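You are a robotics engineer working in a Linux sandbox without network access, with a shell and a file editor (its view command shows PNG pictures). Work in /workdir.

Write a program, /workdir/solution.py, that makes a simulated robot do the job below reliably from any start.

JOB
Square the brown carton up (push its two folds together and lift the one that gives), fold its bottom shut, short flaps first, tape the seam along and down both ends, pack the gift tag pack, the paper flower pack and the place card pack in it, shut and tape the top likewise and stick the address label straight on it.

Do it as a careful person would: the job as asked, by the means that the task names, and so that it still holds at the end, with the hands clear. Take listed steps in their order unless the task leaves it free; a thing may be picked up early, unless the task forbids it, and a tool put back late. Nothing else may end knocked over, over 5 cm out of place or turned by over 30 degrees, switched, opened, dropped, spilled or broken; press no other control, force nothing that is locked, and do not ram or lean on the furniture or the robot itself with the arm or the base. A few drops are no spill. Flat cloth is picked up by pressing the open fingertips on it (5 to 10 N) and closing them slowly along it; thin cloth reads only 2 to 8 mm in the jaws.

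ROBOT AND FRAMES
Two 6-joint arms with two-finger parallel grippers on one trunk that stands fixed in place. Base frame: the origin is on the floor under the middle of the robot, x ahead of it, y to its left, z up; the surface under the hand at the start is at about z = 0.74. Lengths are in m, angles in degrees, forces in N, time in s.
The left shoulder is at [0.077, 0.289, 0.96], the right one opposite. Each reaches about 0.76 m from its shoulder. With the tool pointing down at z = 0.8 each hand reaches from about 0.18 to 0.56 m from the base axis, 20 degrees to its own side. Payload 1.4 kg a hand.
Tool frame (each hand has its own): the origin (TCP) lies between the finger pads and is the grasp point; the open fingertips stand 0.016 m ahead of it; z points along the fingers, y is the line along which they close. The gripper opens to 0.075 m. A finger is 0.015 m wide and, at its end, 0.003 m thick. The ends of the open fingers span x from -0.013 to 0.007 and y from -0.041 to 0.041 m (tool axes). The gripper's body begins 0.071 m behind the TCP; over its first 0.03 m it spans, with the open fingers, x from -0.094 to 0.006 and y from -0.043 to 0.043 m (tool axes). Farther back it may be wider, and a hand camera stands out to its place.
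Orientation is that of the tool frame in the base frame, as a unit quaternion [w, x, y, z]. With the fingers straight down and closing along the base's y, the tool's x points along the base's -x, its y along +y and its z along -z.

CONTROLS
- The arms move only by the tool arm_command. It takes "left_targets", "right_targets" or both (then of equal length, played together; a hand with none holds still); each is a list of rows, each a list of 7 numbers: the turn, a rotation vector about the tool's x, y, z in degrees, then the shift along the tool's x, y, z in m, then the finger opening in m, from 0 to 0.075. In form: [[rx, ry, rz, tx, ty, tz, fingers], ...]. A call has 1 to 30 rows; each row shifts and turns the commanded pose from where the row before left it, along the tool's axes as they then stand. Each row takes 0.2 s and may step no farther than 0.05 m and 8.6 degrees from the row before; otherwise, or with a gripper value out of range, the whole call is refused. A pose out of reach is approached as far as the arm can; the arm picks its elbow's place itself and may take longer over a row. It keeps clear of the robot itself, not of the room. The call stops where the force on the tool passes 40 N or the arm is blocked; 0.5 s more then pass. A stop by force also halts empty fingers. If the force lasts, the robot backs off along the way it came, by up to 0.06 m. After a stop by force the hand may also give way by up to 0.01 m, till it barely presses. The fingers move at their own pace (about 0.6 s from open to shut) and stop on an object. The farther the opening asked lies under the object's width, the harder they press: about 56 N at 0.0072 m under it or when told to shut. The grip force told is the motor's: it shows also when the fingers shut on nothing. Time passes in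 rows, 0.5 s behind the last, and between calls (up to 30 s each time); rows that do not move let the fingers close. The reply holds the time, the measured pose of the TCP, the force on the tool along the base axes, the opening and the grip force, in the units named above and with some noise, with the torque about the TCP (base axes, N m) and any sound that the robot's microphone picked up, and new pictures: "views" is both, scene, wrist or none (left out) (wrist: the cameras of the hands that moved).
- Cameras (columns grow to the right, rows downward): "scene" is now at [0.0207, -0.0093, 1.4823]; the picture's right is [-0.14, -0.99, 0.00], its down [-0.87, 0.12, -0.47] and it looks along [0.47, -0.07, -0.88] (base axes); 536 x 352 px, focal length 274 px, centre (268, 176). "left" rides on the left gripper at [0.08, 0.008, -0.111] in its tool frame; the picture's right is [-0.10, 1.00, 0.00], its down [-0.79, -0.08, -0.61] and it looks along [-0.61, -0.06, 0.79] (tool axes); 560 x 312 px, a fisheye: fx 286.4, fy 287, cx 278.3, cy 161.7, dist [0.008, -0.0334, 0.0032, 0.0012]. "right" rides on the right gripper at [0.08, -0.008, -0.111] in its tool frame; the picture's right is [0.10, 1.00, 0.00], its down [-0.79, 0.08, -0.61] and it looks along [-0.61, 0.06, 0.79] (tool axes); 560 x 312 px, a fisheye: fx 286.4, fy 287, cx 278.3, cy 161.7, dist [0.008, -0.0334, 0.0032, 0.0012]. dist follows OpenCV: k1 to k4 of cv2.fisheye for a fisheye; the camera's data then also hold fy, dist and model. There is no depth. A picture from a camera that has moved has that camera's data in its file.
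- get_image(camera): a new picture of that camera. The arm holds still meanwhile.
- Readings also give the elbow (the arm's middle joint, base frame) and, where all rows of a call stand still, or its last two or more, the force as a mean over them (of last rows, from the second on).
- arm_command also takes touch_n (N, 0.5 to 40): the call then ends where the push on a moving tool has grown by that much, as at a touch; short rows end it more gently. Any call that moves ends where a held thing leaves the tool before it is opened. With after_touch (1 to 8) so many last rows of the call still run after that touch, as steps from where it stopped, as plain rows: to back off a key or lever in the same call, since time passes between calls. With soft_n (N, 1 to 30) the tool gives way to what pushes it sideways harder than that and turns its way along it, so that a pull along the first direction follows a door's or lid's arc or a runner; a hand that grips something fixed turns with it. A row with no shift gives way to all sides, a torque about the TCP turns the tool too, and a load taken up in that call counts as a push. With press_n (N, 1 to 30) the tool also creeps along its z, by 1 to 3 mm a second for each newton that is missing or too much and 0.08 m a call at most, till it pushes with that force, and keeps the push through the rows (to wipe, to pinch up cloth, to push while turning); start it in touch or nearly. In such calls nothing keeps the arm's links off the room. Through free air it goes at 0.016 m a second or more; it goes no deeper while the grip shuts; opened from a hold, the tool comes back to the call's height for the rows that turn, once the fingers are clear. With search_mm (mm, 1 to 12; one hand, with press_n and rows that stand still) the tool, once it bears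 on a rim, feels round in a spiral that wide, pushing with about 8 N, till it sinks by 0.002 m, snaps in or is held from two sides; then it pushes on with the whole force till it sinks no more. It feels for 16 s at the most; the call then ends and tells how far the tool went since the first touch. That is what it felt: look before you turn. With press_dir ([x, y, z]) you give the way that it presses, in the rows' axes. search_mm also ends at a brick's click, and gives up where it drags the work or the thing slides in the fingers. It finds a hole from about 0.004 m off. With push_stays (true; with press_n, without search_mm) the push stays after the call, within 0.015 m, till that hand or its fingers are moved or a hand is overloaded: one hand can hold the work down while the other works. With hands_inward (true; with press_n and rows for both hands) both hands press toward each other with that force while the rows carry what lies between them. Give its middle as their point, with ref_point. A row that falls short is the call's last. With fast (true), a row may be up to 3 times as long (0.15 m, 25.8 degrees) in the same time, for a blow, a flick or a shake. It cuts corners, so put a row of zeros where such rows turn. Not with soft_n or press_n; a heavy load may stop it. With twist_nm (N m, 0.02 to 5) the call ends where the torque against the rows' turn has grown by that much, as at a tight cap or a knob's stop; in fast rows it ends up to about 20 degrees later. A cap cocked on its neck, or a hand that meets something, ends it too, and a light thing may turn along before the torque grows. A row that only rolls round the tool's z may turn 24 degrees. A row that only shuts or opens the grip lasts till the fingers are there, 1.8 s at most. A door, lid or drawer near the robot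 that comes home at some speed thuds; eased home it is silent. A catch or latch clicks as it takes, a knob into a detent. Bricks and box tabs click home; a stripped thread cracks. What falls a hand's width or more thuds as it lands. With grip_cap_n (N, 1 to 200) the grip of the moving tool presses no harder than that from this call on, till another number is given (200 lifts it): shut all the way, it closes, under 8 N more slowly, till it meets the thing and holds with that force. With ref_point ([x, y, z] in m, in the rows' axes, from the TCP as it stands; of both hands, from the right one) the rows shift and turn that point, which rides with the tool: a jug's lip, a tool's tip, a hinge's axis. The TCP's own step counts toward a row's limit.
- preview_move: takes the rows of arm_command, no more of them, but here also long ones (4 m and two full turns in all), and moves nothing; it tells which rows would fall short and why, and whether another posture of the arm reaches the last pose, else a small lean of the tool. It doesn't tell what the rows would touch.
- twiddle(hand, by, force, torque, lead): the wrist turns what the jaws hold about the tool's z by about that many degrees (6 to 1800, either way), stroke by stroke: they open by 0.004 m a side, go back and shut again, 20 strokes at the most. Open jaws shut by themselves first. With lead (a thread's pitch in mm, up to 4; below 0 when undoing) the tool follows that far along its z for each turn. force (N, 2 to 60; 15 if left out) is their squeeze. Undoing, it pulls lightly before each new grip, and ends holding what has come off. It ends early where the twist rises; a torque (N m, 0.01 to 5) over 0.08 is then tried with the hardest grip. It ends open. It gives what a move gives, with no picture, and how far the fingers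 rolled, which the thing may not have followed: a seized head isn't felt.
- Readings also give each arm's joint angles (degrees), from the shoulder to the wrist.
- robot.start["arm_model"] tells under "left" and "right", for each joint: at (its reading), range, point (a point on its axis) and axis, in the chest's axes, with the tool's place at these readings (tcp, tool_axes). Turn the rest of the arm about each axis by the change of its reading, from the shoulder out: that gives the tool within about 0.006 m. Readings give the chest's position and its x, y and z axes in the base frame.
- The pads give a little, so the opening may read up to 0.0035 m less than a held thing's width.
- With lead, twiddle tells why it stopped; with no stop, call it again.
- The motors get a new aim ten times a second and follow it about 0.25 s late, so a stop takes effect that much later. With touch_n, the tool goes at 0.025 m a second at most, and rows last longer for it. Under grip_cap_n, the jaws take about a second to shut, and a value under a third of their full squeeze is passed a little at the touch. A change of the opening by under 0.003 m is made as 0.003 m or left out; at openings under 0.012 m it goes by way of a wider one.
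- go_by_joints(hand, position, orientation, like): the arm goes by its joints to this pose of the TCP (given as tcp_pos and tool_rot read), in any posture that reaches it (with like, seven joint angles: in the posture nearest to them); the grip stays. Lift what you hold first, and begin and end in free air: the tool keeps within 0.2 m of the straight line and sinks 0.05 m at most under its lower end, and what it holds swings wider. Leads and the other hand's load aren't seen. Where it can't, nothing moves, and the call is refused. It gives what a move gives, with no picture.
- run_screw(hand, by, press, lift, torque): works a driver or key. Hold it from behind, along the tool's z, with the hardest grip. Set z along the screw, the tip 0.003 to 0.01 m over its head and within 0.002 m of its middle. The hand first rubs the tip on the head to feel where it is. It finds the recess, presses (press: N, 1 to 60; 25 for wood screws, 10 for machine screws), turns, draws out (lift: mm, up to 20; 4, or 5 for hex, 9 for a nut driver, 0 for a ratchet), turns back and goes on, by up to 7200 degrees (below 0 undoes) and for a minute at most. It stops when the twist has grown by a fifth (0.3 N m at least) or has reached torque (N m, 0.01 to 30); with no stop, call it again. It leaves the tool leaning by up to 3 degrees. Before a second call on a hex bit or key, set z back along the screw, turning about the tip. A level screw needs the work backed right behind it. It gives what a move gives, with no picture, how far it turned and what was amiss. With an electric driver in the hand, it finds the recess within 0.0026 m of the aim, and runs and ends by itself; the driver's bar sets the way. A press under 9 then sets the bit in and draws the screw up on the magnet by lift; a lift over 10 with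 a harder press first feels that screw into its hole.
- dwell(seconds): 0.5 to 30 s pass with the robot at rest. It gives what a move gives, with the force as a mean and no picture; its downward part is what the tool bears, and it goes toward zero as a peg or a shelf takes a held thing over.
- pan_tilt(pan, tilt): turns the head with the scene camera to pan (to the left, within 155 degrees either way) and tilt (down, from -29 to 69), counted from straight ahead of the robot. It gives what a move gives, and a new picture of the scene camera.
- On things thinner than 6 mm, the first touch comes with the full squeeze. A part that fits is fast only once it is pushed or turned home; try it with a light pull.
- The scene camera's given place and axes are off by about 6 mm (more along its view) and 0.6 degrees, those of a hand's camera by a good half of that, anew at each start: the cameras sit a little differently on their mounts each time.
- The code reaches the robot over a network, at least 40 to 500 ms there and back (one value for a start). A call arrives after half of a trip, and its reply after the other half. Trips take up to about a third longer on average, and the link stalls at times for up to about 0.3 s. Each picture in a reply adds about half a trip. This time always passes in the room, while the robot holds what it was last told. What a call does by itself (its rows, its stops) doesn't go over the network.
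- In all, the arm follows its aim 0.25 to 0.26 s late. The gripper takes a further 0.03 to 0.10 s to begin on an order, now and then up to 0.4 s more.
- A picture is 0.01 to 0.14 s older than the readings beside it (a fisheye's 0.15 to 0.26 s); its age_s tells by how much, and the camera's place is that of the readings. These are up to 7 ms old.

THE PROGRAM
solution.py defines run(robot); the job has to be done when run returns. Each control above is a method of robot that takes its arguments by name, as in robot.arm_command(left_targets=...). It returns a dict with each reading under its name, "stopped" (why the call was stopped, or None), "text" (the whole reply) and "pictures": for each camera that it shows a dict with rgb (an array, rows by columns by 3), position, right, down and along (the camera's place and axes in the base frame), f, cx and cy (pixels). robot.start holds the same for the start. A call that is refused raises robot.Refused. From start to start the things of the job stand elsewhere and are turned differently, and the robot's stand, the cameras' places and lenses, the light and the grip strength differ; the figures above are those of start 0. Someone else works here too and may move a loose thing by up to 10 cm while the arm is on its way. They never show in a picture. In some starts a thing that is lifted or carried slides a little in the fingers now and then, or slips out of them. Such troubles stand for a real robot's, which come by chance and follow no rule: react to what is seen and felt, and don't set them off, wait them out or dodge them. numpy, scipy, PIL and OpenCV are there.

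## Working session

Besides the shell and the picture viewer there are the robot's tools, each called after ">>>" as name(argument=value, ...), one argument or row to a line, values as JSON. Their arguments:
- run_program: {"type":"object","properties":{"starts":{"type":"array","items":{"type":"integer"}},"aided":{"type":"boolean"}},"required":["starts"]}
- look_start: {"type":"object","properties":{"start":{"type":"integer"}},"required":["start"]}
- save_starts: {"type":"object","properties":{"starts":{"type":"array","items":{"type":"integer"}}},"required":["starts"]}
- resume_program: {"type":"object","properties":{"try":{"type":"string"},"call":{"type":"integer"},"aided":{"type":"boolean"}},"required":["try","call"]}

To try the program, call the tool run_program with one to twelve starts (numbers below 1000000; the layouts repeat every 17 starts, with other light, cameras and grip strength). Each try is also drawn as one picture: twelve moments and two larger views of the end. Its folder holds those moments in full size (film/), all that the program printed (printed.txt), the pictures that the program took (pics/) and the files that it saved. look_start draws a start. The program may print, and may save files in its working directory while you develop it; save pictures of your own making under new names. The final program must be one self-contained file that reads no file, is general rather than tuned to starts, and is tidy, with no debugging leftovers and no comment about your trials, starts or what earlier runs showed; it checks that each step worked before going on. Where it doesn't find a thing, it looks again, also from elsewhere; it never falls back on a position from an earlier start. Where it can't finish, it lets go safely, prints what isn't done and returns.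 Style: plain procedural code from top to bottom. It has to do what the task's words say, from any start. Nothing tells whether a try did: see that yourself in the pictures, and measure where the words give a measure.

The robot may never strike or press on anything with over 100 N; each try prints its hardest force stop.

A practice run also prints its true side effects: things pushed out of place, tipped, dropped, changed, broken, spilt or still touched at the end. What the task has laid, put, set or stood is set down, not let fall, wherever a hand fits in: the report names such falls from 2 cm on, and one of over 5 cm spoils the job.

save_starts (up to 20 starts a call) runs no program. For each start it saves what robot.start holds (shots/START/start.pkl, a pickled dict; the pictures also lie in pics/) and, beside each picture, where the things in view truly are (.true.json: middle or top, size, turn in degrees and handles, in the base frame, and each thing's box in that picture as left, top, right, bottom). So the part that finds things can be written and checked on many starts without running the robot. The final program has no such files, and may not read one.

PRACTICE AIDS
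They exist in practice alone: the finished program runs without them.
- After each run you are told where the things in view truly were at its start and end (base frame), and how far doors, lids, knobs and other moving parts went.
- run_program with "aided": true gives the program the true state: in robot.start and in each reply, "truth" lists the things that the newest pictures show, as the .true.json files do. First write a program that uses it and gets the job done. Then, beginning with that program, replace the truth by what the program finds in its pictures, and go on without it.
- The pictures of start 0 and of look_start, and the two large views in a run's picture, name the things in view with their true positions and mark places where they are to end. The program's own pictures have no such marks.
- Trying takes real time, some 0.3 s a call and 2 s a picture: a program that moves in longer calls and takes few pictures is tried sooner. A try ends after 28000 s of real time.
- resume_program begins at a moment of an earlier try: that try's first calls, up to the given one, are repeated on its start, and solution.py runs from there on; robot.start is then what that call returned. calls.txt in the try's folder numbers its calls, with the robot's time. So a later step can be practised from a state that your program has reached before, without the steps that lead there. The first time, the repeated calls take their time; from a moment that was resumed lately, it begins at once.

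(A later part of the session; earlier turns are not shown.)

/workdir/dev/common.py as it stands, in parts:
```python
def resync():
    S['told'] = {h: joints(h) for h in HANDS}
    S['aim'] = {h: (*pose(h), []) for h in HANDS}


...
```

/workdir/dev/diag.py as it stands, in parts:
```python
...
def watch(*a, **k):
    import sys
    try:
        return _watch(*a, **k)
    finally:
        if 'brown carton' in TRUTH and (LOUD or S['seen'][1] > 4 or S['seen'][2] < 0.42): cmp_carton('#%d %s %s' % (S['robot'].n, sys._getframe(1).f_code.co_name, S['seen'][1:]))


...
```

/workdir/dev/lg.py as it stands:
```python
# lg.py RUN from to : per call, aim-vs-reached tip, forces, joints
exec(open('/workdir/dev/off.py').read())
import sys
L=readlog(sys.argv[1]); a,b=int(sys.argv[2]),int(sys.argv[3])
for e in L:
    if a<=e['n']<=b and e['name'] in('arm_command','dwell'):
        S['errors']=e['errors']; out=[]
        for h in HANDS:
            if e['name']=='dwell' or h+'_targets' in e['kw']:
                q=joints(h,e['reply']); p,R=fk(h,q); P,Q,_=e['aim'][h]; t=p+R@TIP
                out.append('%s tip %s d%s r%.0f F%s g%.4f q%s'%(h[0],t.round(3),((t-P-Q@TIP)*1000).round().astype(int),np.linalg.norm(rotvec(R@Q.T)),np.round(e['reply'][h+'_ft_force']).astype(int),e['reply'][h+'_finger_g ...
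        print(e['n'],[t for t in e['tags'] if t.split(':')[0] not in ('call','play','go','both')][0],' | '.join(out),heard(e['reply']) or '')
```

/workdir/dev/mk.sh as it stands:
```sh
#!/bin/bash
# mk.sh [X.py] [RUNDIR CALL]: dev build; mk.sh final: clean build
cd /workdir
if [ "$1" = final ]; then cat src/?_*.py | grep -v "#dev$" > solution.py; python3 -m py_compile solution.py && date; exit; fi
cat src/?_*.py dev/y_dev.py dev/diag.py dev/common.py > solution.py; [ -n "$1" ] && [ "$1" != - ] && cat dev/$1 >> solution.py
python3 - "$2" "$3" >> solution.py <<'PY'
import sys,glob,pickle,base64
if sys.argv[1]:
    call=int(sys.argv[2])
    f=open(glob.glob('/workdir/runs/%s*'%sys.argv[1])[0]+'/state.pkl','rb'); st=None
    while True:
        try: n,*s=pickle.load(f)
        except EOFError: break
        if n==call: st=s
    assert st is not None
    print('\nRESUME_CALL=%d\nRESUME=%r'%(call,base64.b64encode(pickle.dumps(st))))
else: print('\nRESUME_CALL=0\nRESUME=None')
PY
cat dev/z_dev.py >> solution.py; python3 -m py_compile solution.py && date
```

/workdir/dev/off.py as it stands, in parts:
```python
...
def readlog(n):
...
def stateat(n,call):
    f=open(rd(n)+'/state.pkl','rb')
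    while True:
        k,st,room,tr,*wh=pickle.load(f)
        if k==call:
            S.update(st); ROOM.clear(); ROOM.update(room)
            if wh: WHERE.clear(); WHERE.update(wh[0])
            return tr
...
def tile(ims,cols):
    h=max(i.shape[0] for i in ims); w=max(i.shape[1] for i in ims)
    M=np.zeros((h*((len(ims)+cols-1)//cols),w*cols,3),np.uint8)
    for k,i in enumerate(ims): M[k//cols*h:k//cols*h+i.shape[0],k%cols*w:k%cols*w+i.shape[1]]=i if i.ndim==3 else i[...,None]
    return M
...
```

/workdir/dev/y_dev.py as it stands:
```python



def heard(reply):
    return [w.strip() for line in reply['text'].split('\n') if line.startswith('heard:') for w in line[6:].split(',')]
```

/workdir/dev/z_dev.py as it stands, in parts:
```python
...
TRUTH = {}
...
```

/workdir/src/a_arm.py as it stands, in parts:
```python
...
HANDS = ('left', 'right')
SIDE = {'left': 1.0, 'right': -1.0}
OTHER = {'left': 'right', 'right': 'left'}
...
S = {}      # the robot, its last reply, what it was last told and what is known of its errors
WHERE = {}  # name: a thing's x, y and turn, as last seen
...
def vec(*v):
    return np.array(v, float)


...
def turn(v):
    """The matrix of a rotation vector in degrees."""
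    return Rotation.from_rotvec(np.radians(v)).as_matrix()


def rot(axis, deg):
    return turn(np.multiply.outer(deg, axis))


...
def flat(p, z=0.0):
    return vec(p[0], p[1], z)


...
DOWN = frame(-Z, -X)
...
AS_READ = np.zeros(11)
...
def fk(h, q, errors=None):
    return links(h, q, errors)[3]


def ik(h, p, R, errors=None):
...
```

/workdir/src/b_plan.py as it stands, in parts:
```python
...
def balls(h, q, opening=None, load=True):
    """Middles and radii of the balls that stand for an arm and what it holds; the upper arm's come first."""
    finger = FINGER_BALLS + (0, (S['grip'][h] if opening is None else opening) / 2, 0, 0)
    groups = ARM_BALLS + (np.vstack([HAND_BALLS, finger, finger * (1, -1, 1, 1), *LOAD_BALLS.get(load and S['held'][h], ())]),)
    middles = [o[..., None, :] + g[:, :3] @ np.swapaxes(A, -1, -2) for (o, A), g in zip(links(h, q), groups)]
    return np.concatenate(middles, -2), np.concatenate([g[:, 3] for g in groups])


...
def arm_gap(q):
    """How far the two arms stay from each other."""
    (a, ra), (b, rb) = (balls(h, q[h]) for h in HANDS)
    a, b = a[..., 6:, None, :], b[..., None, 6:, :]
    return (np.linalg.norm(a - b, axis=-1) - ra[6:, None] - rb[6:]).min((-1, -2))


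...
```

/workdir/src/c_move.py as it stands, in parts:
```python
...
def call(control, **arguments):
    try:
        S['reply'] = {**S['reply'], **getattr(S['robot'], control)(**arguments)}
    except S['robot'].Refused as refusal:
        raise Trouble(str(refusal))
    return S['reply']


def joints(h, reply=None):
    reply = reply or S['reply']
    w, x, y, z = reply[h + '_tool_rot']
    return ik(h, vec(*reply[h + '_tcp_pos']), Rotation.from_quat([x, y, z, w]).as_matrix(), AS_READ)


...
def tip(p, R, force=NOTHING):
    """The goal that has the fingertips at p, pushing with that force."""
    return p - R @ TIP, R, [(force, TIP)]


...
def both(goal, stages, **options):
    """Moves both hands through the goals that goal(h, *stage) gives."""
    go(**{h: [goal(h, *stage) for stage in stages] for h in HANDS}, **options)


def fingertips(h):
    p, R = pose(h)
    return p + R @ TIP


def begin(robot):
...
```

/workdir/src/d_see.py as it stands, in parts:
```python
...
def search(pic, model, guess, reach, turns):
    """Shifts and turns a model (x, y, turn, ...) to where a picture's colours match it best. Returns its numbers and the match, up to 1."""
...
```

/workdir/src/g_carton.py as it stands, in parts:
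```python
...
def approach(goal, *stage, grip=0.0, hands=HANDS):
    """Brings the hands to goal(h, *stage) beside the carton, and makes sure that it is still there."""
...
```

```bash
cd /workdir && cat > /tmp/a4.py <<'E'
exec(open('/workdir/dev/off.py').read())
import re
def rows_q(run,n,h):
    L=readlog(run); e=[e for e in L if e['n']==n][0]; stateat(run,n-1)
    p,R=fk(h,S['told'][h],AS_READ); Q=[]
    for r in e['kw'][h+'_targets']:
        p=p+R@r[3:6]; R=R@turn(r[:3]); Q.append(ik(h,p,R,AS_READ))
    print([l for l in e['reply']['text'].split('\n') if 'reach' in l][0][:420])
    return np.array(Q),e
for n,h in ((348,'right'),(358,'right'),(366,'right'),(370,'left')):
    Q,e=rows_q('079_start0',n,h); o=OTHER[h]
    if o+'_targets' in e['kw']: Qo,_=rows_q('079_start0',n,o)
    else: Qo=np.tile(S['told'][o],(len(Q),1))
    print(n,(1000*arm_gap({h:Q,o:Qo})).round().astype(int))
    k=int(re.search(r'row (\d+)',e['reply']['text'].split('out of reach')[1]).group(1))-1
    (a,ra),(b,rb)=balls('left',{h:Q,o:Qo}['left'][k]),balls('right',{h:Q,o:Qo}['right'][k])
    d=np.linalg.norm(a[:,None]-b,axis=-1)-ra[:,None]-rb; print(np.unravel_index(d.argmin(),d.shape),d.min().round(3))
Q,e=rows_q('079_start3',257,'right'); print(Q.round().astype(int)[::2], joints('right',e['reply']).round(), e['reply']['right_joint angles'])
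E
python3 /tmp/a4.py; python3 dev/v.py 079_start15 3 0.7 s6:12
```

```text
right hand out of reach, approached as far as the arm can: row 14 (row 14: the arm would meet the other arm; short by 0.016 m and 2.0 degrees)
348 [121 123 126 118 105  91  69  47  26   5  -1   3  -8 -35 -40 -33 -52 -57]
(np.int64(18), np.int64(31)) -0.035
right hand out of reach, approached as far as the arm can: row 13 (row 13: the arm would meet the other arm; short by 0.041 m and 6.0 degrees)
358 [117 125 112  93  72  53  41  34  20  21   5 -21 -14 -19 -36 -33 -31 -47 -58]
(np.int64(16), np.int64(31)) -0.014
right hand out of reach, approached as far as the arm can: row 12 (row 12: the arm would meet the other arm; short by 0.036 m and 4.0 degrees)
366 [118 119  97  81  68  52  33  24  13  -4 -15 -24 -29 -31 -49 -58]
(np.int64(26), np.int64(31)) -0.024
left hand out of reach, approached as far as the arm can: row 11 (row 11: the arm would meet the other arm; short by 0.032 m and 5.0 degrees)
370 [  5  20  36  57  80  71  49  31  18  -3 -22]
(np.int64(19), np.int64(31)) -0.022
right hand out of reach, approached as far as the arm can: row 24 (row 24: joint 6 at its end (1 is at the shoulder); short by 0.023 m and 6.0 degrees)
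[[-18  -3 108  60  63 -76]
 [-18  -4 101  55  68 -78]
 [-17  -5  93  49  73 -80]
 [-17  -6  85  44  77 -82]
 [-17  -7  77  39  82 -83]
 [-17  -8  69  34  86 -85]
 [-17  -8  61  29  90 -86]
 [-17  -9  52  25  94 -87]
 [-18  -9  43  21  96 -88]
 [-19  -9  34  19  98 -88]
 [-20  -9  23  17  99 -88]
 [153  -5  29 -56  92  93]
 [-13 -10  22  17  93 -88]
 [ -2  -5  22  19  95 -83]
 [  7   0  22  23  96 -78]] [-15.  -7.  15.  23.  94. -97.] [-14.0, -7.0, 0.0, 15.0, 23.4, 94.4, -98.1]
/workdir/runs/079_start15 96 (1125, 492)
```

View /workdir/pics/a.png

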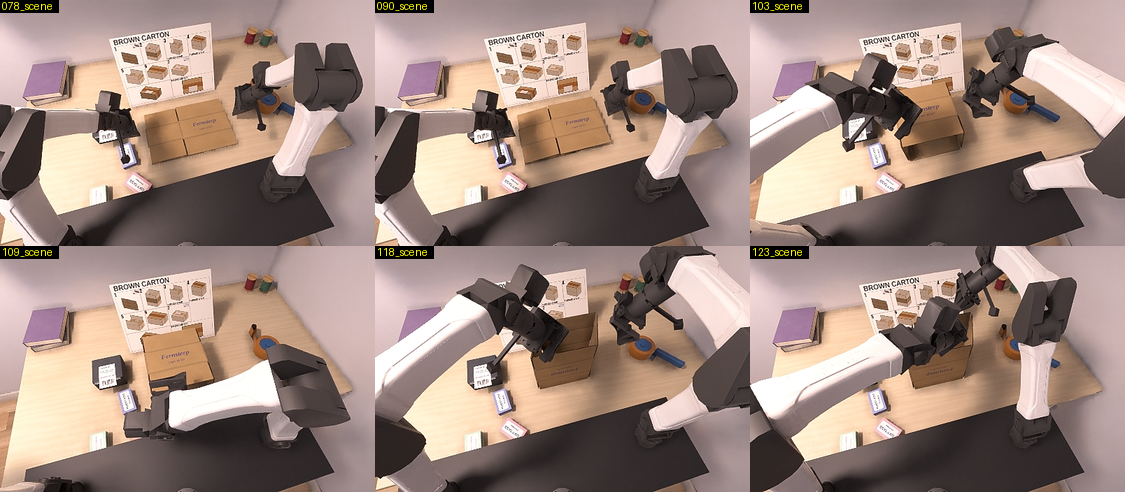

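```bash
cd /workdir && python3 dev/lg.py 079_start15 88 98; echo; python3 dev/lg.py 079_start3 88 98; cat > /tmp/a5.py <<'E'
exec(open('/workdir/dev/off.py').read())
for run,n in (('079_start15',94),('079_start3',94),('079_start6',85)):
    stateat(run,n); print(WHERE['carton'].round(3),S['spot'])
E
python3 /tmp/a5.py; python3 dev/lg.py 079_start6 207 218;  python3 dev/lg.py 079_start3 216 224; ls runs/079_start15/film
```

```text
89 travel:393 l tip [0.15  0.541 0.982] d[-179  521    8] r131 F[-2 -3 -2] g0.0750 q[ 6 94 83] 
90 travel:393 r tip [ 0.275 -0.079  0.948] d[-54 153 -26] r64 F[0 2 0] g0.0699 q[ 11 116  51] 
92 stand_up:1183 r tip [ 0.323 -0.081  0.892] d[0 0 0] r0 F[0 0 2] g0.0699 q[ 18 122  27] 
93 stand_up:1184 r tip [ 0.338 -0.082  0.923] d[ 3 -2  8] r3 F[1 0 1] g0.0028 q[ 16 120  28] 
94 stand_up:1190 r tip [ 0.421 -0.173  1.005] d[-1  0 -1] r0 F[ 1  0 -1] g0.0027 q[23 72 79] 
95 stand_up:1191 r tip [ 0.502 -0.175  0.951] d[ 6 -3  9] r3 F[-5 -3  7] g0.0027 q[39 60 73] 
96 fingers:361 r tip [ 0.498 -0.172  0.944] d[2 1 2] r1 F[-1 -1  0] g0.0496 q[39 61 73] 
97 stand_up:1193 r tip [ 0.466 -0.171  0.987] d[ 0  2 -3] r0 F[ 1 -1  1] g0.0496 q[23 79 64] 
98 travel:393 l tip [ 0.355 -0.042  1.017] d[ 205 -582   33] r132 F[-4  3 -3] g0.0750 q[24 65 64] | r tip [ 0.356 -0.297  1.014] d[-110 -124   24] r50 F[ 2 -1  0] g0.0746 q[ 0 95 76] 

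88 travel:393 l tip [0.151 0.54  0.984] d[-169  665   11] r132 F[2 2 1] g0.0751 q[ 6 93 82] 
89 travel:393 r tip [ 0.256 -0.246  0.947] d[-64 132 -27] r66 F[0 1 2] g0.0699 q[-46 156  44] 
91 stand_up:1183 r tip [ 0.304 -0.237  0.893] d[-1  0  0] r0 F[0 2 1] g0.0699 q[-31 167   3] 
92 stand_up:1184 r tip [ 0.321 -0.235  0.923] d[4 0 8] r3 F[0 1 0] g0.0027 q[-33 163   5] 
93 stand_up:1190 r tip [ 0.411 -0.172  1.004] d[-1  1 -2] r0 F[-4 -3 -3] g0.0027 q[19 77 76] 
94 stand_up:1191 r tip [ 0.492 -0.173  0.95 ] d[6 0 8] r3 F[-4 -2 10] g0.0027 q[33 69 67] 
95 fingers:361 r tip [ 0.492 -0.173  0.951] d[6 0 9] r3 F[2 1 2] g0.0502 q[33 69 67] 
96 stand_up:1193 r tip [ 0.454 -0.172  0.985] d[-3  1 -4] r3 F[3 2 0] g0.0502 q[17 88 56] 
98 travel:393 l tip [ 0.349 -0.044  1.017] d[ 199 -584   33] r132 F[-3  3 -3] g0.0751 q[22 68 62] | r tip [ 0.347 -0.297  1.016] d[-107 -125   31] r51 F[1 0 0] g0.0751 q[-5 98 75] 
[ 0.41  -0.079 -1.162  2.298  0.17  -1.172  0.299  0.534  0.864 -1.234  0.024  3.03 ] [ 0.43 -0.17  0.  ]
[ 0.391 -0.22   9.447  1.969  0.51   0.312  2.015  1.637  1.179 -0.117  0.016  0.992] [ 0.42 -0.17  0.  ]
[ 0.435 -0.235  1.291  2.187  0.853  0.648  0.618  0.325  0.785 -0.3   -2.154  0.247] [ 0.44 -0.19  0.  ]
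208 travel:393 l tip [ 0.339 -0.121  0.937] d[-29 -56 -79] r18 F[ 2 -2  1] g0.0000 q[ 16 102   9] | r tip [ 0.578 -0.26   0.937] d[210  58 -80] r11 F[-6  1 -2] g0.0000 q[45 51 66] 
210 push_round:1554 l tip [ 0.357 -0.12   0.891] d[ 1 -1  4] r0 F[-3  4  0] g0.0000 q[ 21 107  -1] | r tip [ 0.562 -0.261  0.886] d[-1 -2 -1] r0 F[ 5 -1  1] g0.0000 q[41 70 52] 
211 push_round:1555 l tip [ 0.354 -0.107  0.888] d[0 1 1] r0 F[ 1 -2  0] g0.0000 q[ 19 110  -1] | r tip [ 0.544 -0.272  0.887] d[4 0 0] r1 F[ 3 -1  0] g0.0000 q[36 78 49] 
212 push_round:1556 l tip [ 0.333 -0.107  0.953] d[1 1 1] r0 F[-1  3 -2] g0.0000 q[ 12 104  11] | r tip [ 0.561 -0.273  0.952] d[-1 -1  0] r0 F[-6  1 -2] g0.0000 q[41 55 68] 
213 travel:393 l tip [ 0.368 -0.066  1.019] d[36 42 67] r18 F[-2  2 -1] g0.0750 q[26 60 59] | r tip [ 0.368 -0.317  1.016] d[-195  -45   64] r11 F[ 2 -1  1] g0.0750 q[ 0 92 76] 
217 travel:393 l tip [ 0.38  -0.045  0.873] d[  13   19 -143] r64 F[1 0 2] g0.0000 q[ 23 140 -58] | r tip [ 0.398 -0.351  0.871] d[  31  -35 -146] r82 F[-1 -1 -1] g0.0000 q[ 21 133   1] 
217 travel:393 l tip [ 0.369 -0.023  0.871] d[  12   26 -146] r64 F[0 1 2] g0.0000 q[ 24 142 -54] | r tip [ 0.402 -0.327  0.871] d[  45  -26 -146] r82 F[1 0 0] g0.0000 q[ 20 138 -12] 
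219 tip_over:1609 l tip [ 0.369 -0.045  0.838] d[1 1 0] r0 F[-2  1  1] g0.0000 q[ 33 138 -60] | r tip [ 0.399 -0.306  0.839] d[ 1 -3  1] r0 F[ 1 -1  1] g0.0000 q[ 26 145 -32] 
220 tip_over:1610 l tip [ 0.372 -0.062  0.846] d[ 2 -4  8] r2 F[-1  8 -1] g0.0000 q[ 34 136 -61] | r tip [ 0.393 -0.286  0.84 ] d[-4  4  2] r2 F[ 2 -6 -4] g0.0000 q[ 26 148 -37] 
221 tip_over:1611 l tip [ 0.426 -0.06   0.918] d[ 1 -7 10] r3 F[-6  1  0] g0.0000 q[58 62 52] | r tip [ 0.42  -0.269  0.926] d[-5 18 18] r7 F[-3  2  0] g0.0000 q[27 98 57] 
222 tip_over:1612 l tip [ 0.404 -0.059  0.879] d[ 2 -6  8] r3 F[3 2 0] g0.0000 q[56 75 39] | r tip [ 0.401 -0.265  0.899] d[-1 22 28] r10 F[ 3 -1  4] g0.0000 q[ 27 108  49] 
223 tip_over:1613 l tip [ 0.395 -0.013  0.92 ] d[2 0 0] r0 F[ 2 -2 -2] g0.0000 q[33 99 23] | r tip [ 0.406 -0.329  0.919] d[ 0 -1 -1] r1 F[ 3 -2  0] g0.0000 q[ 20 108  46] 
224 travel:393 l tip [ 0.353 -0.045  0.972] d[-40 -31  52] r96 F[-1  0 -2] g0.0748 q[22 79 51] | r tip [ 0.354 -0.297  0.973] d[-52  31  53] r91 F[ 0 -1 -1] g0.0751 q[ -4 107  65] 
00_0s.png
01_58s.png
02_96s.png
03_132s.png
04_195s.png
05_228s.png
06_256s.png
07_270s.png
08_286s.png
09_301s.png
10_310s.png
11_329s.png
```

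```bash
cd /workdir && python3 dev/lg.py 079_start6 217 227; python3 dev/lg.py 079_start0 308 315; ls runs/079_start6/film; grep -n "^2[12][0-9]" runs/079_start6/calls.txt | sed -n 8,20p | cut -c1-100; for r in 076_start9 076_start10; do python3 dev/lg.py $r 0 999 | grep tip_over; done
```

```text
217 travel:393 l tip [ 0.38  -0.045  0.873] d[  13   19 -143] r64 F[1 0 2] g0.0000 q[ 23 140 -58] | r tip [ 0.398 -0.351  0.871] d[  31  -35 -146] r82 F[-1 -1 -1] g0.0000 q[ 21 133   1] 
219 tip_over:1609 l tip [ 0.379 -0.068  0.841] d[0 1 3] r0 F[-1  1  3] g0.0000 q[ 32 137 -64] | r tip [ 0.397 -0.328  0.839] d[ 0 -2  1] r0 F[ 0 -1  2] g0.0000 q[ 25 141 -20] 
220 tip_over:1610 l tip [ 0.381 -0.084  0.848] d[ 1 -4 10] r2 F[ 2  7 -4] g0.0000 q[ 33 135 -65] | r tip [ 0.391 -0.31   0.841] d[-5  4  3] r2 F[ 0 -9  0] g0.0000 q[ 25 144 -27] 
221 tip_over:1611 l tip [ 0.425 -0.08   0.919] d[ 0 -7 11] r3 F[-5  1  0] g0.0000 q[52 71 37] | r tip [ 0.418 -0.288  0.927] d[-7 19 19] r8 F[-3  2  0] g0.0000 q[28 96 61] 
222 tip_over:1612 l tip [ 0.403 -0.079  0.881] d[ 1 -6 10] r3 F[ 3  0 -1] g0.0000 q[51 82 24] | r tip [ 0.398 -0.286  0.896] d[-4 21 25] r9 F[ 2 -1  3] g0.0000 q[ 28 106  53] 
223 tip_over:1613 l tip [ 0.397 -0.034  0.921] d[0 1 1] r0 F[ 5 -1 -2] g0.0000 q[ 29 102  13] | r tip [ 0.403 -0.35   0.919] d[-1 -1 -1] r1 F[ 3 -2  0] g0.0000 q[ 21 105  52] 
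224 travel:393 l tip [ 0.353 -0.063  0.974] d[-44 -28  54] r96 F[-1  2 -2] g0.0747 q[22 77 47] | r tip [ 0.352 -0.317  0.973] d[-52  31  53] r91 F[1 0 0] g0.0750 q[ -4 106  67] 
308 travel:393 l tip [ 0.362 -0.028  0.869] d[   5   16 -148] r64 F[1 0 3] g0.0000 q[ 22 146 -60] | r tip [ 0.387 -0.335  0.873] d[  30  -39 -143] r82 F[0 0 1] g0.0000 q[ 16 140  -4] 
310 tip_over:1609 l tip [ 0.365 -0.051  0.838] d[-1  2  0] r0 F[-1  1  3] g0.0000 q[ 32 142 -67] | r tip [ 0.387 -0.311  0.842] d[ 1 -1  4] r0 F[-1 -1  2] g0.0000 q[ 22 148 -29] 
311 tip_over:1610 l tip [ 0.366 -0.066  0.843] d[-1 -1  5] r1 F[-2 11  4] g0.0000 q[ 33 140 -67] | r tip [ 0.381 -0.294  0.841] d[-5  4  3] r2 F[ 2 -9  0] g0.0000 q[ 22 151 -36] 
312 tip_over:1611 l tip [ 0.424 -0.055  0.913] d[-1 -2  5] r1 F[-6 11  1] g0.0000 q[53 71 45] | r tip [ 0.422 -0.282  0.914] d[-3  5  6] r2 F[-2 -8 -1] g0.0000 q[ 24 102  50] 
313 tip_over:1612 l tip [ 0.4   -0.053  0.873] d[-2  0  2] r1 F[ 4  8 -2] g0.0000 q[52 83 32] | r tip [ 0.4   -0.281  0.88 ] d[-2  6  9] r2 F[  2 -10   2] g0.0000 q[ 23 111  43] 
314 tip_over:1613 l tip [ 0.392 -0.016  0.921] d[-1  0  1] r1 F[ 2 -1 -2] g0.0000 q[ 29 103  18] | r tip [ 0.4   -0.33   0.921] d[-1  0  1] r0 F[-2  2  0] g0.0000 q[ 17 111  46] 
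315 travel:393 l tip [ 0.352 -0.044  0.974] d[-41 -28  54] r96 F[-1  0 -3] g0.0745 q[19 82 47] | r tip [ 0.351 -0.294  0.976] d[-50  36  56] r92 F[3 0 2] g0.0750 q[ -8 109  63] 
00_0s.png
01_44s.png
02_89s.png
03_131s.png
04_190s.png
05_251s.png
06_322s.png
07_368s.png
08_418s.png
09_458s.png
10_495s.png
11_544s.png
217:217 425.1 s arm_command
218:218 425.2 s get_image
219:219 426.4 s arm_command
220:220 428.1 s arm_command
221:221 433.2 s arm_command
222:222 435.2 s arm_command
223:223 437.7 s arm_command
224:224 440.9 s arm_command
225:225 441.1 s get_image
226:226 441.3 s get_image
227:227 441.5 s get_image
228:228 443.1 s arm_command
229:229 443.2 s get_image
214 tip_over:1367 l tip [ 0.371 -0.067  0.838] d[2 1 0] r0 F[-2  3  2] g0.0000 q[ 34 137 -63] | r tip [ 0.397 -0.328  0.838] d[ 0 -3  0] r0 F[ 0 -1  2] g0.0000 q[ 28 139 -20] 
215 tip_over:1368 l tip [ 0.372 -0.083  0.845] d[ 1 -3  7] r2 F[ 1  8 -2] g0.0000 q[ 35 135 -64] | r tip [ 0.392 -0.311  0.84 ] d[-3  1  2] r2 F[  1 -10   2] g0.0000 q[ 28 141 -24] 
216 tip_over:1369 l tip [ 0.425 -0.071  0.918] d[ 0 -8 10] r3 F[-5  0  1] g0.0000 q[55 68 43] | r tip [ 0.419 -0.281  0.927] d[-6 16 19] r8 F[-3  2  0] g0.0000 q[30 94 62] 
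217 tip_over:1370 l tip [ 0.402 -0.07   0.897] d[ 0 -7 26] r6 F[4 3 5] g0.0000 q[53 80 29] | r tip [ 0.396 -0.276  0.898] d[-6 21 27] r10 F[-1 -1  3] g0.0000 q[ 30 104  55] 
218 tip_over:1371 l tip [ 0.395 -0.027  0.919] d[ 1  0 -1] r0 F[ 4 -1  0] g0.0000 q[ 31 101  17] | r tip [ 0.405 -0.344  0.92 ] d[ 0 -3  0] r0 F[ 2 -1  0] g0.0000 q[ 23 103  52] 
205 tip_over:1367 l tip [ 0.375 -0.114  0.838] d[0 1 0] r0 F[-2  2  2] g0.0000 q[ 37 130 -61] | r tip [ 0.413 -0.371  0.838] d[ 2 -1  0] r0 F[-2 -1  3] g0.0000 q[ 33 126   0] 
206 tip_over:1368 l tip [ 0.378 -0.13   0.844] d[ 1 -3  6] r2 F[-1  9 -3] g0.0000 q[ 38 127 -61] | r tip [ 0.41  -0.356  0.84 ] d[0 3 2] r1 F[  2 -10  -1] g0.0000 q[ 31 130  -7] 
207 tip_over:1369 l tip [ 0.426 -0.132  0.916] d[ 1 -9  8] r3 F[ 3 -1 -1] g0.0000 q[57 65 28] | r tip [ 0.422 -0.337  0.927] d[-3 20 19] r8 F[-3  3 -1] g0.0000 q[37 83 73] 
208 tip_over:1370 l tip [ 0.404 -0.131  0.897] d[ 2 -8 26] r7 F[5 2 7] g0.0000 q[55 76 14] | r tip [ 0.399 -0.332  0.897] d[-3 25 26] r11 F[ 4 -2  4] g0.0000 q[36 94 67] 
209 tip_over:1371 l tip [ 0.395 -0.083  0.919] d[ 0  0 -1] r1 F[ 4 -2 -1] g0.0000 q[34 98  8] | r tip [ 0.412 -0.397  0.917] d[ 2  0 -3] r1 F[ 1 -1  0] g0.0000 q[32 90 64] 
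```

```bash
cd /workdir && cat > /tmp/a6.py <<'E'
exec(open('/workdir/dev/off.py').read())
for h in HANDS:
    s=SIDE[h]
    for angle in (0,30,60,90):
        R = rot(Y, angle - 55) @ rot(X, -58) @ rot(Z, 20) if h == 'left' else rot(Y, 0.55 * angle - 70) @ rot(X, 42) @ rot(Z, -45)
        R=R@DOWN
        ends = np.array([(x, y, 0) for x in (-0.009, 0.006) for y in (-0.003, 0.003)])
        roots = np.array([(x, y, -0.087) for x in (-0.095, 0.006) for y in (-0.026, 0.026)])
        body = np.array([(x, y, -0.087) for x in (-0.095, 0.006) for y in (-0.043, 0.043)])
        print(h,angle,'z',R[:,2].round(2),'x',R[:,0].round(2),'out: ends',(ends@R.T@Y*s*1000).round(),'roots',(roots@R.T@Y*s*1000).round(),'body',(body@R.T@Y*s*1000).round())
E
python3 /tmp/a6.py; cat > dev/x3.py <<'E'


def carton_frame():
    T = TRUTH
    fw = vec(*T['brown carton']['centre'])
    return fw, T['brown carton']


def run(robot):
    begin(robot)
    resync()
    watch()
    def goal(h, angle, x, z, out=0.0, force=0.0):
        v, s = WHERE['carton'], SIDE[h]
        W = rot(Z, v[2] * (1 - angle / 90))
        R = rot(Y, angle - 55) @ rot(X, -58) @ rot(Z, 20) if h == 'left' else rot(Y, 0.55 * angle - 70) @ rot(X, 42) @ rot(Z, -45)
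        return tip(flat(v) + (lies - flat(v)) * angle / 90 + W @ vec(x, s * (0.117 + out), z), R @ DOWN, force * (0.1 * Z - s * W @ Y))
    def show(tag):
        call('get_image', camera='scene')
        T = {t['name']: t for t in S['reply']['truth']}
        c = TRUTH['brown carton']
        print(tag, c['centre'], c['yaw'], c['tilt'], [(n[13:18], t['centre']) for n, t in T.items() if 'wall' in n], *[(fingertips(h).round(3), np.round(S['reply'][h + '_ft_force']).astype(int)) for h in HANDS])
    print(WHERE['carton'][:4])
    lies = vec(0.425, S['spot'][1], 0)
    approach(goal, 0, -0.055, 0.87, 0.035)
    both(goal, [(0, -0.055, 0.838, 0.012)], step=0.02)
    both(goal, [(0, -0.055, 0.838, 0, 1), (0, -0.055, 0.838, 0, 10)], step=0.008)
    show(0)
    for w in ((7, -0.05, 0.854), (15, -0.045, 0.87), (30, -0.03, 0.894), (45, -0.02, 0.909), (65, -0.01, 0.915), (90, 0, 0.908)):
        both(goal, [(*w, 0, 10)], step=0.012)
        show(w[0])
E
dev/mk.sh x3.py 079_start6 216
```

```text
left 0 z [ 0.43 -0.85 -0.3 ] x [-0.78 -0.18 -0.6 ] out: ends [ 0.  3. -3.  0.] roots [ 78. 104.  60.  86.] body [ 70. 112.  51.  94.]
left 30 z [ 0.22 -0.85 -0.48] x [-0.97 -0.18 -0.13] out: ends [ 0.  3. -3.  0.] roots [ 78. 104.  60.  86.] body [ 70. 112.  51.  94.]
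left 60 z [-0.05 -0.85 -0.53] x [-0.91 -0.18  0.37] out: ends [ 0.  3. -3.  0.] roots [ 78. 104.  60.  86.] body [ 70. 112.  51.  94.]
left 90 z [-0.3  -0.85 -0.43] x [-0.6  -0.18  0.78] out: ends [ 0.  3. -3.  0.] roots [ 78. 104.  60.  86.] body [ 70. 112.  51.  94.]
right 0 z [ 0.7   0.67 -0.25] x [-0.69  0.53 -0.5 ] out: ends [ 6.  3. -2. -5.] roots [122.  94.  69.  41.] body [131.  86.  78.  32.]
right 30 z [ 0.6   0.67 -0.44] x [-0.8   0.53 -0.29] out: ends [ 6.  3. -2. -5.] roots [122.  94.  69.  41.] body [131.  86.  78.  32.]
right 60 z [ 0.45  0.67 -0.59] x [-0.85  0.53 -0.05] out: ends [ 6.  3. -2. -5.] roots [122.  94.  69.  41.] body [131.  86.  78.  32.]
right 90 z [ 0.26  0.67 -0.7 ] x [-0.83  0.53  0.2 ] out: ends [ 6.  3. -2. -5.] roots [122.  94.  69.  41.] body [131.  86.  78.  32.]
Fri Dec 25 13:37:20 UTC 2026
```

>>> resume_program(
  try="079_start6",
  call=216,
  aided=true,
)

```text
start 6: the program ran to its end; ended at 439 s after 21 calls; force stops 0; side effects: none; picture: runs/080_start6/film.png
truly, at the start (base frame, m): brown carton middle [0.433, -0.206, 0.742], turned -85.0 degrees; gift tag pack middle [0.306, -0.029, 0.752], turned -80.0 degrees; brown carton inside top [0.394, -0.209, 0.818], turned -85.0 degrees; paper flower pack middle [0.355, 0.135, 0.757], turned 76.0 degrees; place card pack middle [0.464, 0.098, 0.755], turned 61.0 degrees; address label middle [0.577, 0.051, 0.815], turned -83.0 degrees; brown carton front bottom flap middle [0.35, -0.214, 0.742], turned to 0.0 degrees (shut 90.0, open 0.0); brown carton left bottom flap middle [0.35, -0.178, 0.748], turned to 0.0 degrees (shut 90.0, open 0.0); brown carton back bottom flap middle [0.364, -0.363, 0.751], turned to 0.0 degrees (shut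 90.0, open 0.0); brown carton left wall middle [0.43, -0.171, 0.748], turned to 2.0 degrees (shut 90.0, open 0.0); brown carton back wall middle [0.447, -0.355, 0.751], turned to 178.0 degrees (shut 90.0, open 0.0); brown carton left top flap middle [0.51, -0.163, 0.748], turned to 0.0 degrees (shut 90.0, open 0.0); brown carton front top flap middle [0.517, -0.198, 0.742], turned to 0.0 degrees (shut 90.0, open 0.0); brown carton back top flap middle [0.531, -0.347, 0.751], turned to 0.0 degrees (shut 90.0, open 0.0); blue tape gun middle [0.504, -0.569, 0.769], turned 4.0 degrees
truly, at the end (base frame, m): brown carton middle [0.325, -0.194, 0.742], turned 90.0 degrees; gift tag pack middle [0.306, -0.029, 0.752], turned -80.0 degrees; brown carton inside top [0.365, -0.194, 0.818], turned 90.0 degrees; paper flower pack middle [0.355, 0.135, 0.757], turned 76.0 degrees; place card pack middle [0.464, 0.098, 0.755], turned 61.0 degrees; address label middle [0.577, 0.051, 0.815], turned -83.0 degrees; brown carton right bottom flap middle [0.367, -0.117, 0.82], turned to 90.0 degrees (shut 90.0, open 0.0); brown carton back bottom flap middle [0.371, -0.187, 0.857], turned to 90.0 degrees (shut 90.0, open 0.0); brown carton back wall middle [0.325, -0.187, 0.895], turned to 92.6 degrees (shut 90.0, open 0.0); brown carton left wall middle [0.326, -0.302, 0.819], turned to 87.4 degrees (shut 90.0, open 0.0); brown carton right wall middle [0.325, -0.079, 0.819], turned to 87.4 degrees (shut 90.0, open 0.0); brown carton front bottom flap middle [0.371, -0.194, 0.78], turned to 90.3 degrees (shut 90.0, open 0.0); brown carton left top flap middle [0.246, -0.303, 0.819], turned to -0.0 degrees (shut 90.0, open 0.0); brown carton back top flap middle [0.242, -0.188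, 0.892], turned to 4.3 degrees (shut 90.0, open 0.0); brown carton right top flap middle [0.245, -0.079, 0.818], turned to 0.0 degrees (shut 90.0, open 0.0); label feeder middle [0.61, 0.054, 0.777], turned -83.0 degrees
truly, parts that move: brown carton front bottom flap turns from 90 (shut) to 0 (open) degrees: 0 at the start, -23.5 to 90.3 on the way, 90.3 at the end; brown carton left bottom flap turns from 90 (shut) to 0 (open) degrees: 0 at the start, -0.1 to 150 on the way, 90 at the end; brown carton back bottom flap turns from 90 (shut) to 0 (open) degrees: 0 at the start, -27.6 to 90.3 on the way, 90 at the end; brown carton left wall turns from 90 (shut) to 0 (open) degrees: 2 at the start, 2 to 135 on the way, 87.4 at the end; brown carton back wall turns from 90 (shut) to 0 (open) degrees: 178 at the start, 45 to 178 on the way, 92.6 at the end; brown carton left top flap turns from 90 (shut) to 0 (open) degrees: 0 at the start, 0 to 0 on the way, -0 at the end; brown carton front top flap turns from 90 (shut) to 0 (open) degrees: 0 at the start, -0.3 to 6.7 on the way, -0 at the end; brown carton back top flap turns from 90 (shut) to 0 (open) degrees: 0 at the start, -0.3 to 11.9 on the way, 4.3 at the end
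[ 0.4431 -0.1938  3.8759 -2.9425]
0 [0.521, -0.193, 0.862] 93.0 90 [('right', [0.439, -0.082, 0.864]), ('left ', [0.45, -0.306, 0.862]), ('back ', [0.368, -0.195, 0.863])] (array([ 0.379, -0.082,  0.846]), array([1, 7, 0])) (array([ 0.391, -0.309,  0.842]), array([ 1, -7,  2]))
7 [0.524, -0.19, 0.861] 94.0 83 [('right', [0.439, -0.081, 0.871]), ('left ', [0.456, -0.304, 0.871]), ('back ', [0.371, -0.195, 0.881])] (array([ 0.385, -0.082,  0.863]), array([-1,  9, -3])) (array([ 0.394, -0.309,  0.858]), array([ 2, -8, -2]))
15 [0.526, -0.19, 0.858] 94.0 75 [('right', [0.444, -0.08, 0.878]), ('left ', [0.459, -0.303, 0.878]), ('back ', [0.378, -0.193, 0.898])] (array([ 0.39 , -0.081,  0.878]), array([-1,  8, -4])) (array([ 0.398, -0.308,  0.874]), array([ 2, -8, -3]))
30 [0.526, -0.189, 0.844] 93.0 58 [('right', [0.455, -0.078, 0.885]), ('left ', [0.467, -0.301, 0.885]), ('back ', [0.396, -0.19, 0.926])] (array([ 0.403, -0.079,  0.901]), array([-4, 11,  1])) (array([ 0.408, -0.305,  0.899]), array([ 0, -9, -1]))
45 [0.417, -0.195, 0.773] 90.0 5 [('left ', [0.425, -0.304, 0.849]), ('right', [0.424, -0.08, 0.85]), ('back ', [0.431, -0.189, 0.926])] (array([ 0.41 , -0.077,  0.916]), array([0, 9, 1])) (array([ 0.414, -0.304,  0.914]), array([-1, -6,  0]))
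65 [0.325, -0.194, 0.742] 90.0 0 [('back ', [0.325, -0.187, 0.895]), ('left ', [0.326, -0.302, 0.819]), ('right', [0.325, -0.079, 0.819])] (array([ 0.417, -0.082,  0.928]), array([-5,  2,  1])) (array([ 0.412, -0.288,  0.933]), array([-3,  2,  0]))
90 [0.325, -0.194, 0.742] 90.0 0 [('back ', [0.325, -0.187, 0.895]), ('left ', [0.326, -0.302, 0.819]), ('right', [0.325, -0.079, 0.819])] (array([ 0.424, -0.079,  0.917]), array([0, 0, 0])) (array([ 0.418, -0.287,  0.928]), array([-2,  2,  0]))
```

```bash
cd /workdir && cat > dev/x3.py <<'E'


def run(robot):
    begin(robot)
    resync()
    def goal(h, angle, x, z, out=0.0, force=0.0):
        v, s = WHERE['carton'], SIDE[h]
        W = rot(Z, v[2] * (1 - angle / 90))
        R = rot(Y, angle - 55) @ rot(X, -58) @ rot(Z, 20) if h == 'left' else rot(Y, 0.55 * angle - 70) @ rot(X, 42) @ rot(Z, -45)
        return tip(flat(v) + (lies - flat(v)) * angle / 90 + W @ vec(x, s * (0.117 + out), z), R @ DOWN, force * (0.03 * Z - s * W @ Y))
    def show(tag):
        call('get_image', camera='scene')
        T = {t['name']: t for t in S['reply']['truth']}
        c = TRUTH['brown carton']
        th = 90 - c['tilt']
        print(tag, th, [(((fingertips(h) - vec(*TRUTH['brown carton %s wall' % OTHER[h]]['centre'])) @ rot(Y, th) * 1000).round().astype(int).tolist(), round(fingertips(h)[2], 3), np.round(S['reply'][h + '_ft_force']).astype(int).tolist()) for h in HANDS])
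    watch()
    F = 16
    lies = vec(0.425, S['spot'][1], 0)
    approach(goal, 0, -0.05, 0.87, 0.035)
    both(goal, [(0, -0.05, 0.843, 0.012)], step=0.02)
    both(goal, [(0, -0.05, 0.843, 0, 1), (0, -0.05, 0.843, 0, F)], step=0.008)
    show(0)
    for w in ((15, -0.04, 0.874), (30, -0.025, 0.894), (45, -0.012, 0.906), (60, 0, 0.908), (80, -0.004, 0.89), (90, -0.016, 0.868)):
        both(goal, [(*w, 0, F)], step=0.012)
        show(w[0])
E
dev/mk.sh x3.py 079_start6 216
```

```text
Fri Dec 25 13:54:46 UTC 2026
```

>>> resume_program(
  try="079_start6",
  call=216,
  aided=true,
)

```text
start 6: the program ran to its end; ended at 439 s after 21 calls; force stops 0; side effects: order carton right is still touched; order carton left is still touched; picture: runs/081_start6/film.png
truly, at the start (base frame, m): brown carton middle [0.433, -0.206, 0.742], turned -85.0 degrees; gift tag pack middle [0.306, -0.029, 0.752], turned -80.0 degrees; brown carton inside top [0.394, -0.209, 0.818], turned -85.0 degrees; paper flower pack middle [0.355, 0.135, 0.757], turned 76.0 degrees; place card pack middle [0.464, 0.098, 0.755], turned 61.0 degrees; address label middle [0.577, 0.051, 0.815], turned -83.0 degrees; brown carton front bottom flap middle [0.35, -0.214, 0.742], turned to 0.0 degrees (shut 90.0, open 0.0); brown carton left bottom flap middle [0.35, -0.178, 0.748], turned to 0.0 degrees (shut 90.0, open 0.0); brown carton back bottom flap middle [0.364, -0.363, 0.751], turned to 0.0 degrees (shut 90.0, open 0.0); brown carton left wall middle [0.43, -0.171, 0.748], turned to 2.0 degrees (shut 90.0, open 0.0); brown carton back wall middle [0.447, -0.355, 0.751], turned to 178.0 degrees (shut 90.0, open 0.0); brown carton left top flap middle [0.51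, -0.163, 0.748], turned to 0.0 degrees (shut 90.0, open 0.0); brown carton front top flap middle [0.517, -0.198, 0.742], turned to 0.0 degrees (shut 90.0, open 0.0); brown carton back top flap middle [0.531, -0.347, 0.751], turned to 0.0 degrees (shut 90.0, open 0.0); blue tape gun middle [0.504, -0.569, 0.769], turned 4.0 degrees
truly, at the end (base frame, m): brown carton middle [0.413, -0.184, 0.751], turned 86.0 degrees; gift tag pack middle [0.305, -0.027, 0.752], turned -80.0 degrees; paper flower pack middle [0.355, 0.135, 0.757], turned 76.0 degrees; place card pack middle [0.464, 0.098, 0.755], turned 61.0 degrees; address label middle [0.577, 0.051, 0.815], turned -83.0 degrees; brown carton right wall middle [0.427, -0.073, 0.833], turned to 87.4 degrees (shut 90.0, open 0.0); brown carton left wall middle [0.411, -0.296, 0.822], turned to 87.4 degrees (shut 90.0, open 0.0); brown carton right top flap middle [0.347, -0.068, 0.839], turned to 0.0 degrees (shut 90.0, open 0.0); brown carton right bottom flap middle [0.466, -0.114, 0.829], turned to 90.0 degrees (shut 90.0, open 0.0); brown carton left top flap middle [0.332, -0.291, 0.829], turned to -0.0 degrees (shut 90.0, open 0.0); brown carton left bottom flap middle [0.455, -0.26, 0.819], turned to 90.0 degrees (shut 90.0, open 0.0); brown carton back wall middle [0.425, -0.185, 0.904], turned to 92.6 degrees (shut 90.0, open 0.0); brown carton back bottom flap middle [0.468, -0.186, 0.862], turned to 90.0 degrees (shut 90.0, open 0.0); brown carton back top flap middle [0.342, -0.18, 0.908], turned to 4.2 degrees (shut 90.0, open 0.0); brown carton front bottom flap middle [0.461, -0.189, 0.785], turned to 90.3 degrees (shut 90.0, open 0.0); brown carton front top flap middle [0.329, -0.178, 0.759],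 turned to 1.6 degrees (shut 90.0, open 0.0)
truly, parts that move: brown carton front bottom flap turns from 90 (shut) to 0 (open) degrees: 0 at the start, 0 to 90.3 on the way, 90.3 at the end; brown carton left bottom flap turns from 90 (shut) to 0 (open) degrees: 0 at the start, 0 to 90 on the way, 90 at the end; brown carton back bottom flap turns from 90 (shut) to 0 (open) degrees: 0 at the start, 0 to 90 on the way, 90 at the end; brown carton left wall turns from 90 (shut) to 0 (open) degrees: 2 at the start, 2 to 87.4 on the way, 87.4 at the end; brown carton back wall turns from 90 (shut) to 0 (open) degrees: 178 at the start, 92.6 to 178 on the way, 92.6 at the end; brown carton left top flap turns from 90 (shut) to 0 (open) degrees: 0 at the start, 0 to 0 on the way, -0 at the end; brown carton front top flap turns from 90 (shut) to 0 (open) degrees: 0 at the start, -0.1 to 1.6 on the way, 1.6 at the end; brown carton back top flap turns from 90 (shut) to 0 (open) degrees: 0 at the start, 0 to 4.2 on the way, 4.2 at the end
0 0 [([-56, -1, -13], np.float64(0.853), [-2, 15, -3]), ([-56, 0, -15], np.float64(0.846), [2, -13, -2])]
15 16 [([-48, -2, -6], np.float64(0.885), [-1, 14, -3]), ([-55, -2, -16], np.float64(0.878), [0, -13, -2])]
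30 30 [([-47, -1, -10], np.float64(0.904), [-2, 15, 1]), ([-54, -2, -16], np.float64(0.898), [-2, -12, 0])]
45 55 [([-30, -1, 46], np.float64(0.914), [2, 12, 0]), ([-30, -2, 53], np.float64(0.91), [-3, -11, -2])]
60 70 [([-50, -2, 24], np.float64(0.915), [-5, 15, 0]), ([-55, -1, 32], np.float64(0.913), [2, -16, -3])]
80 84 [([-53, 0, -7], np.float64(0.895), [-5, 14, 1]), ([-62, 0, 0], np.float64(0.898), [-3, -11, -1])]
90 84 [([-42, 0, -12], np.float64(0.873), [6, 11, -1]), ([-59, -1, -1], np.float64(0.881), [0, -14, 2])]
```

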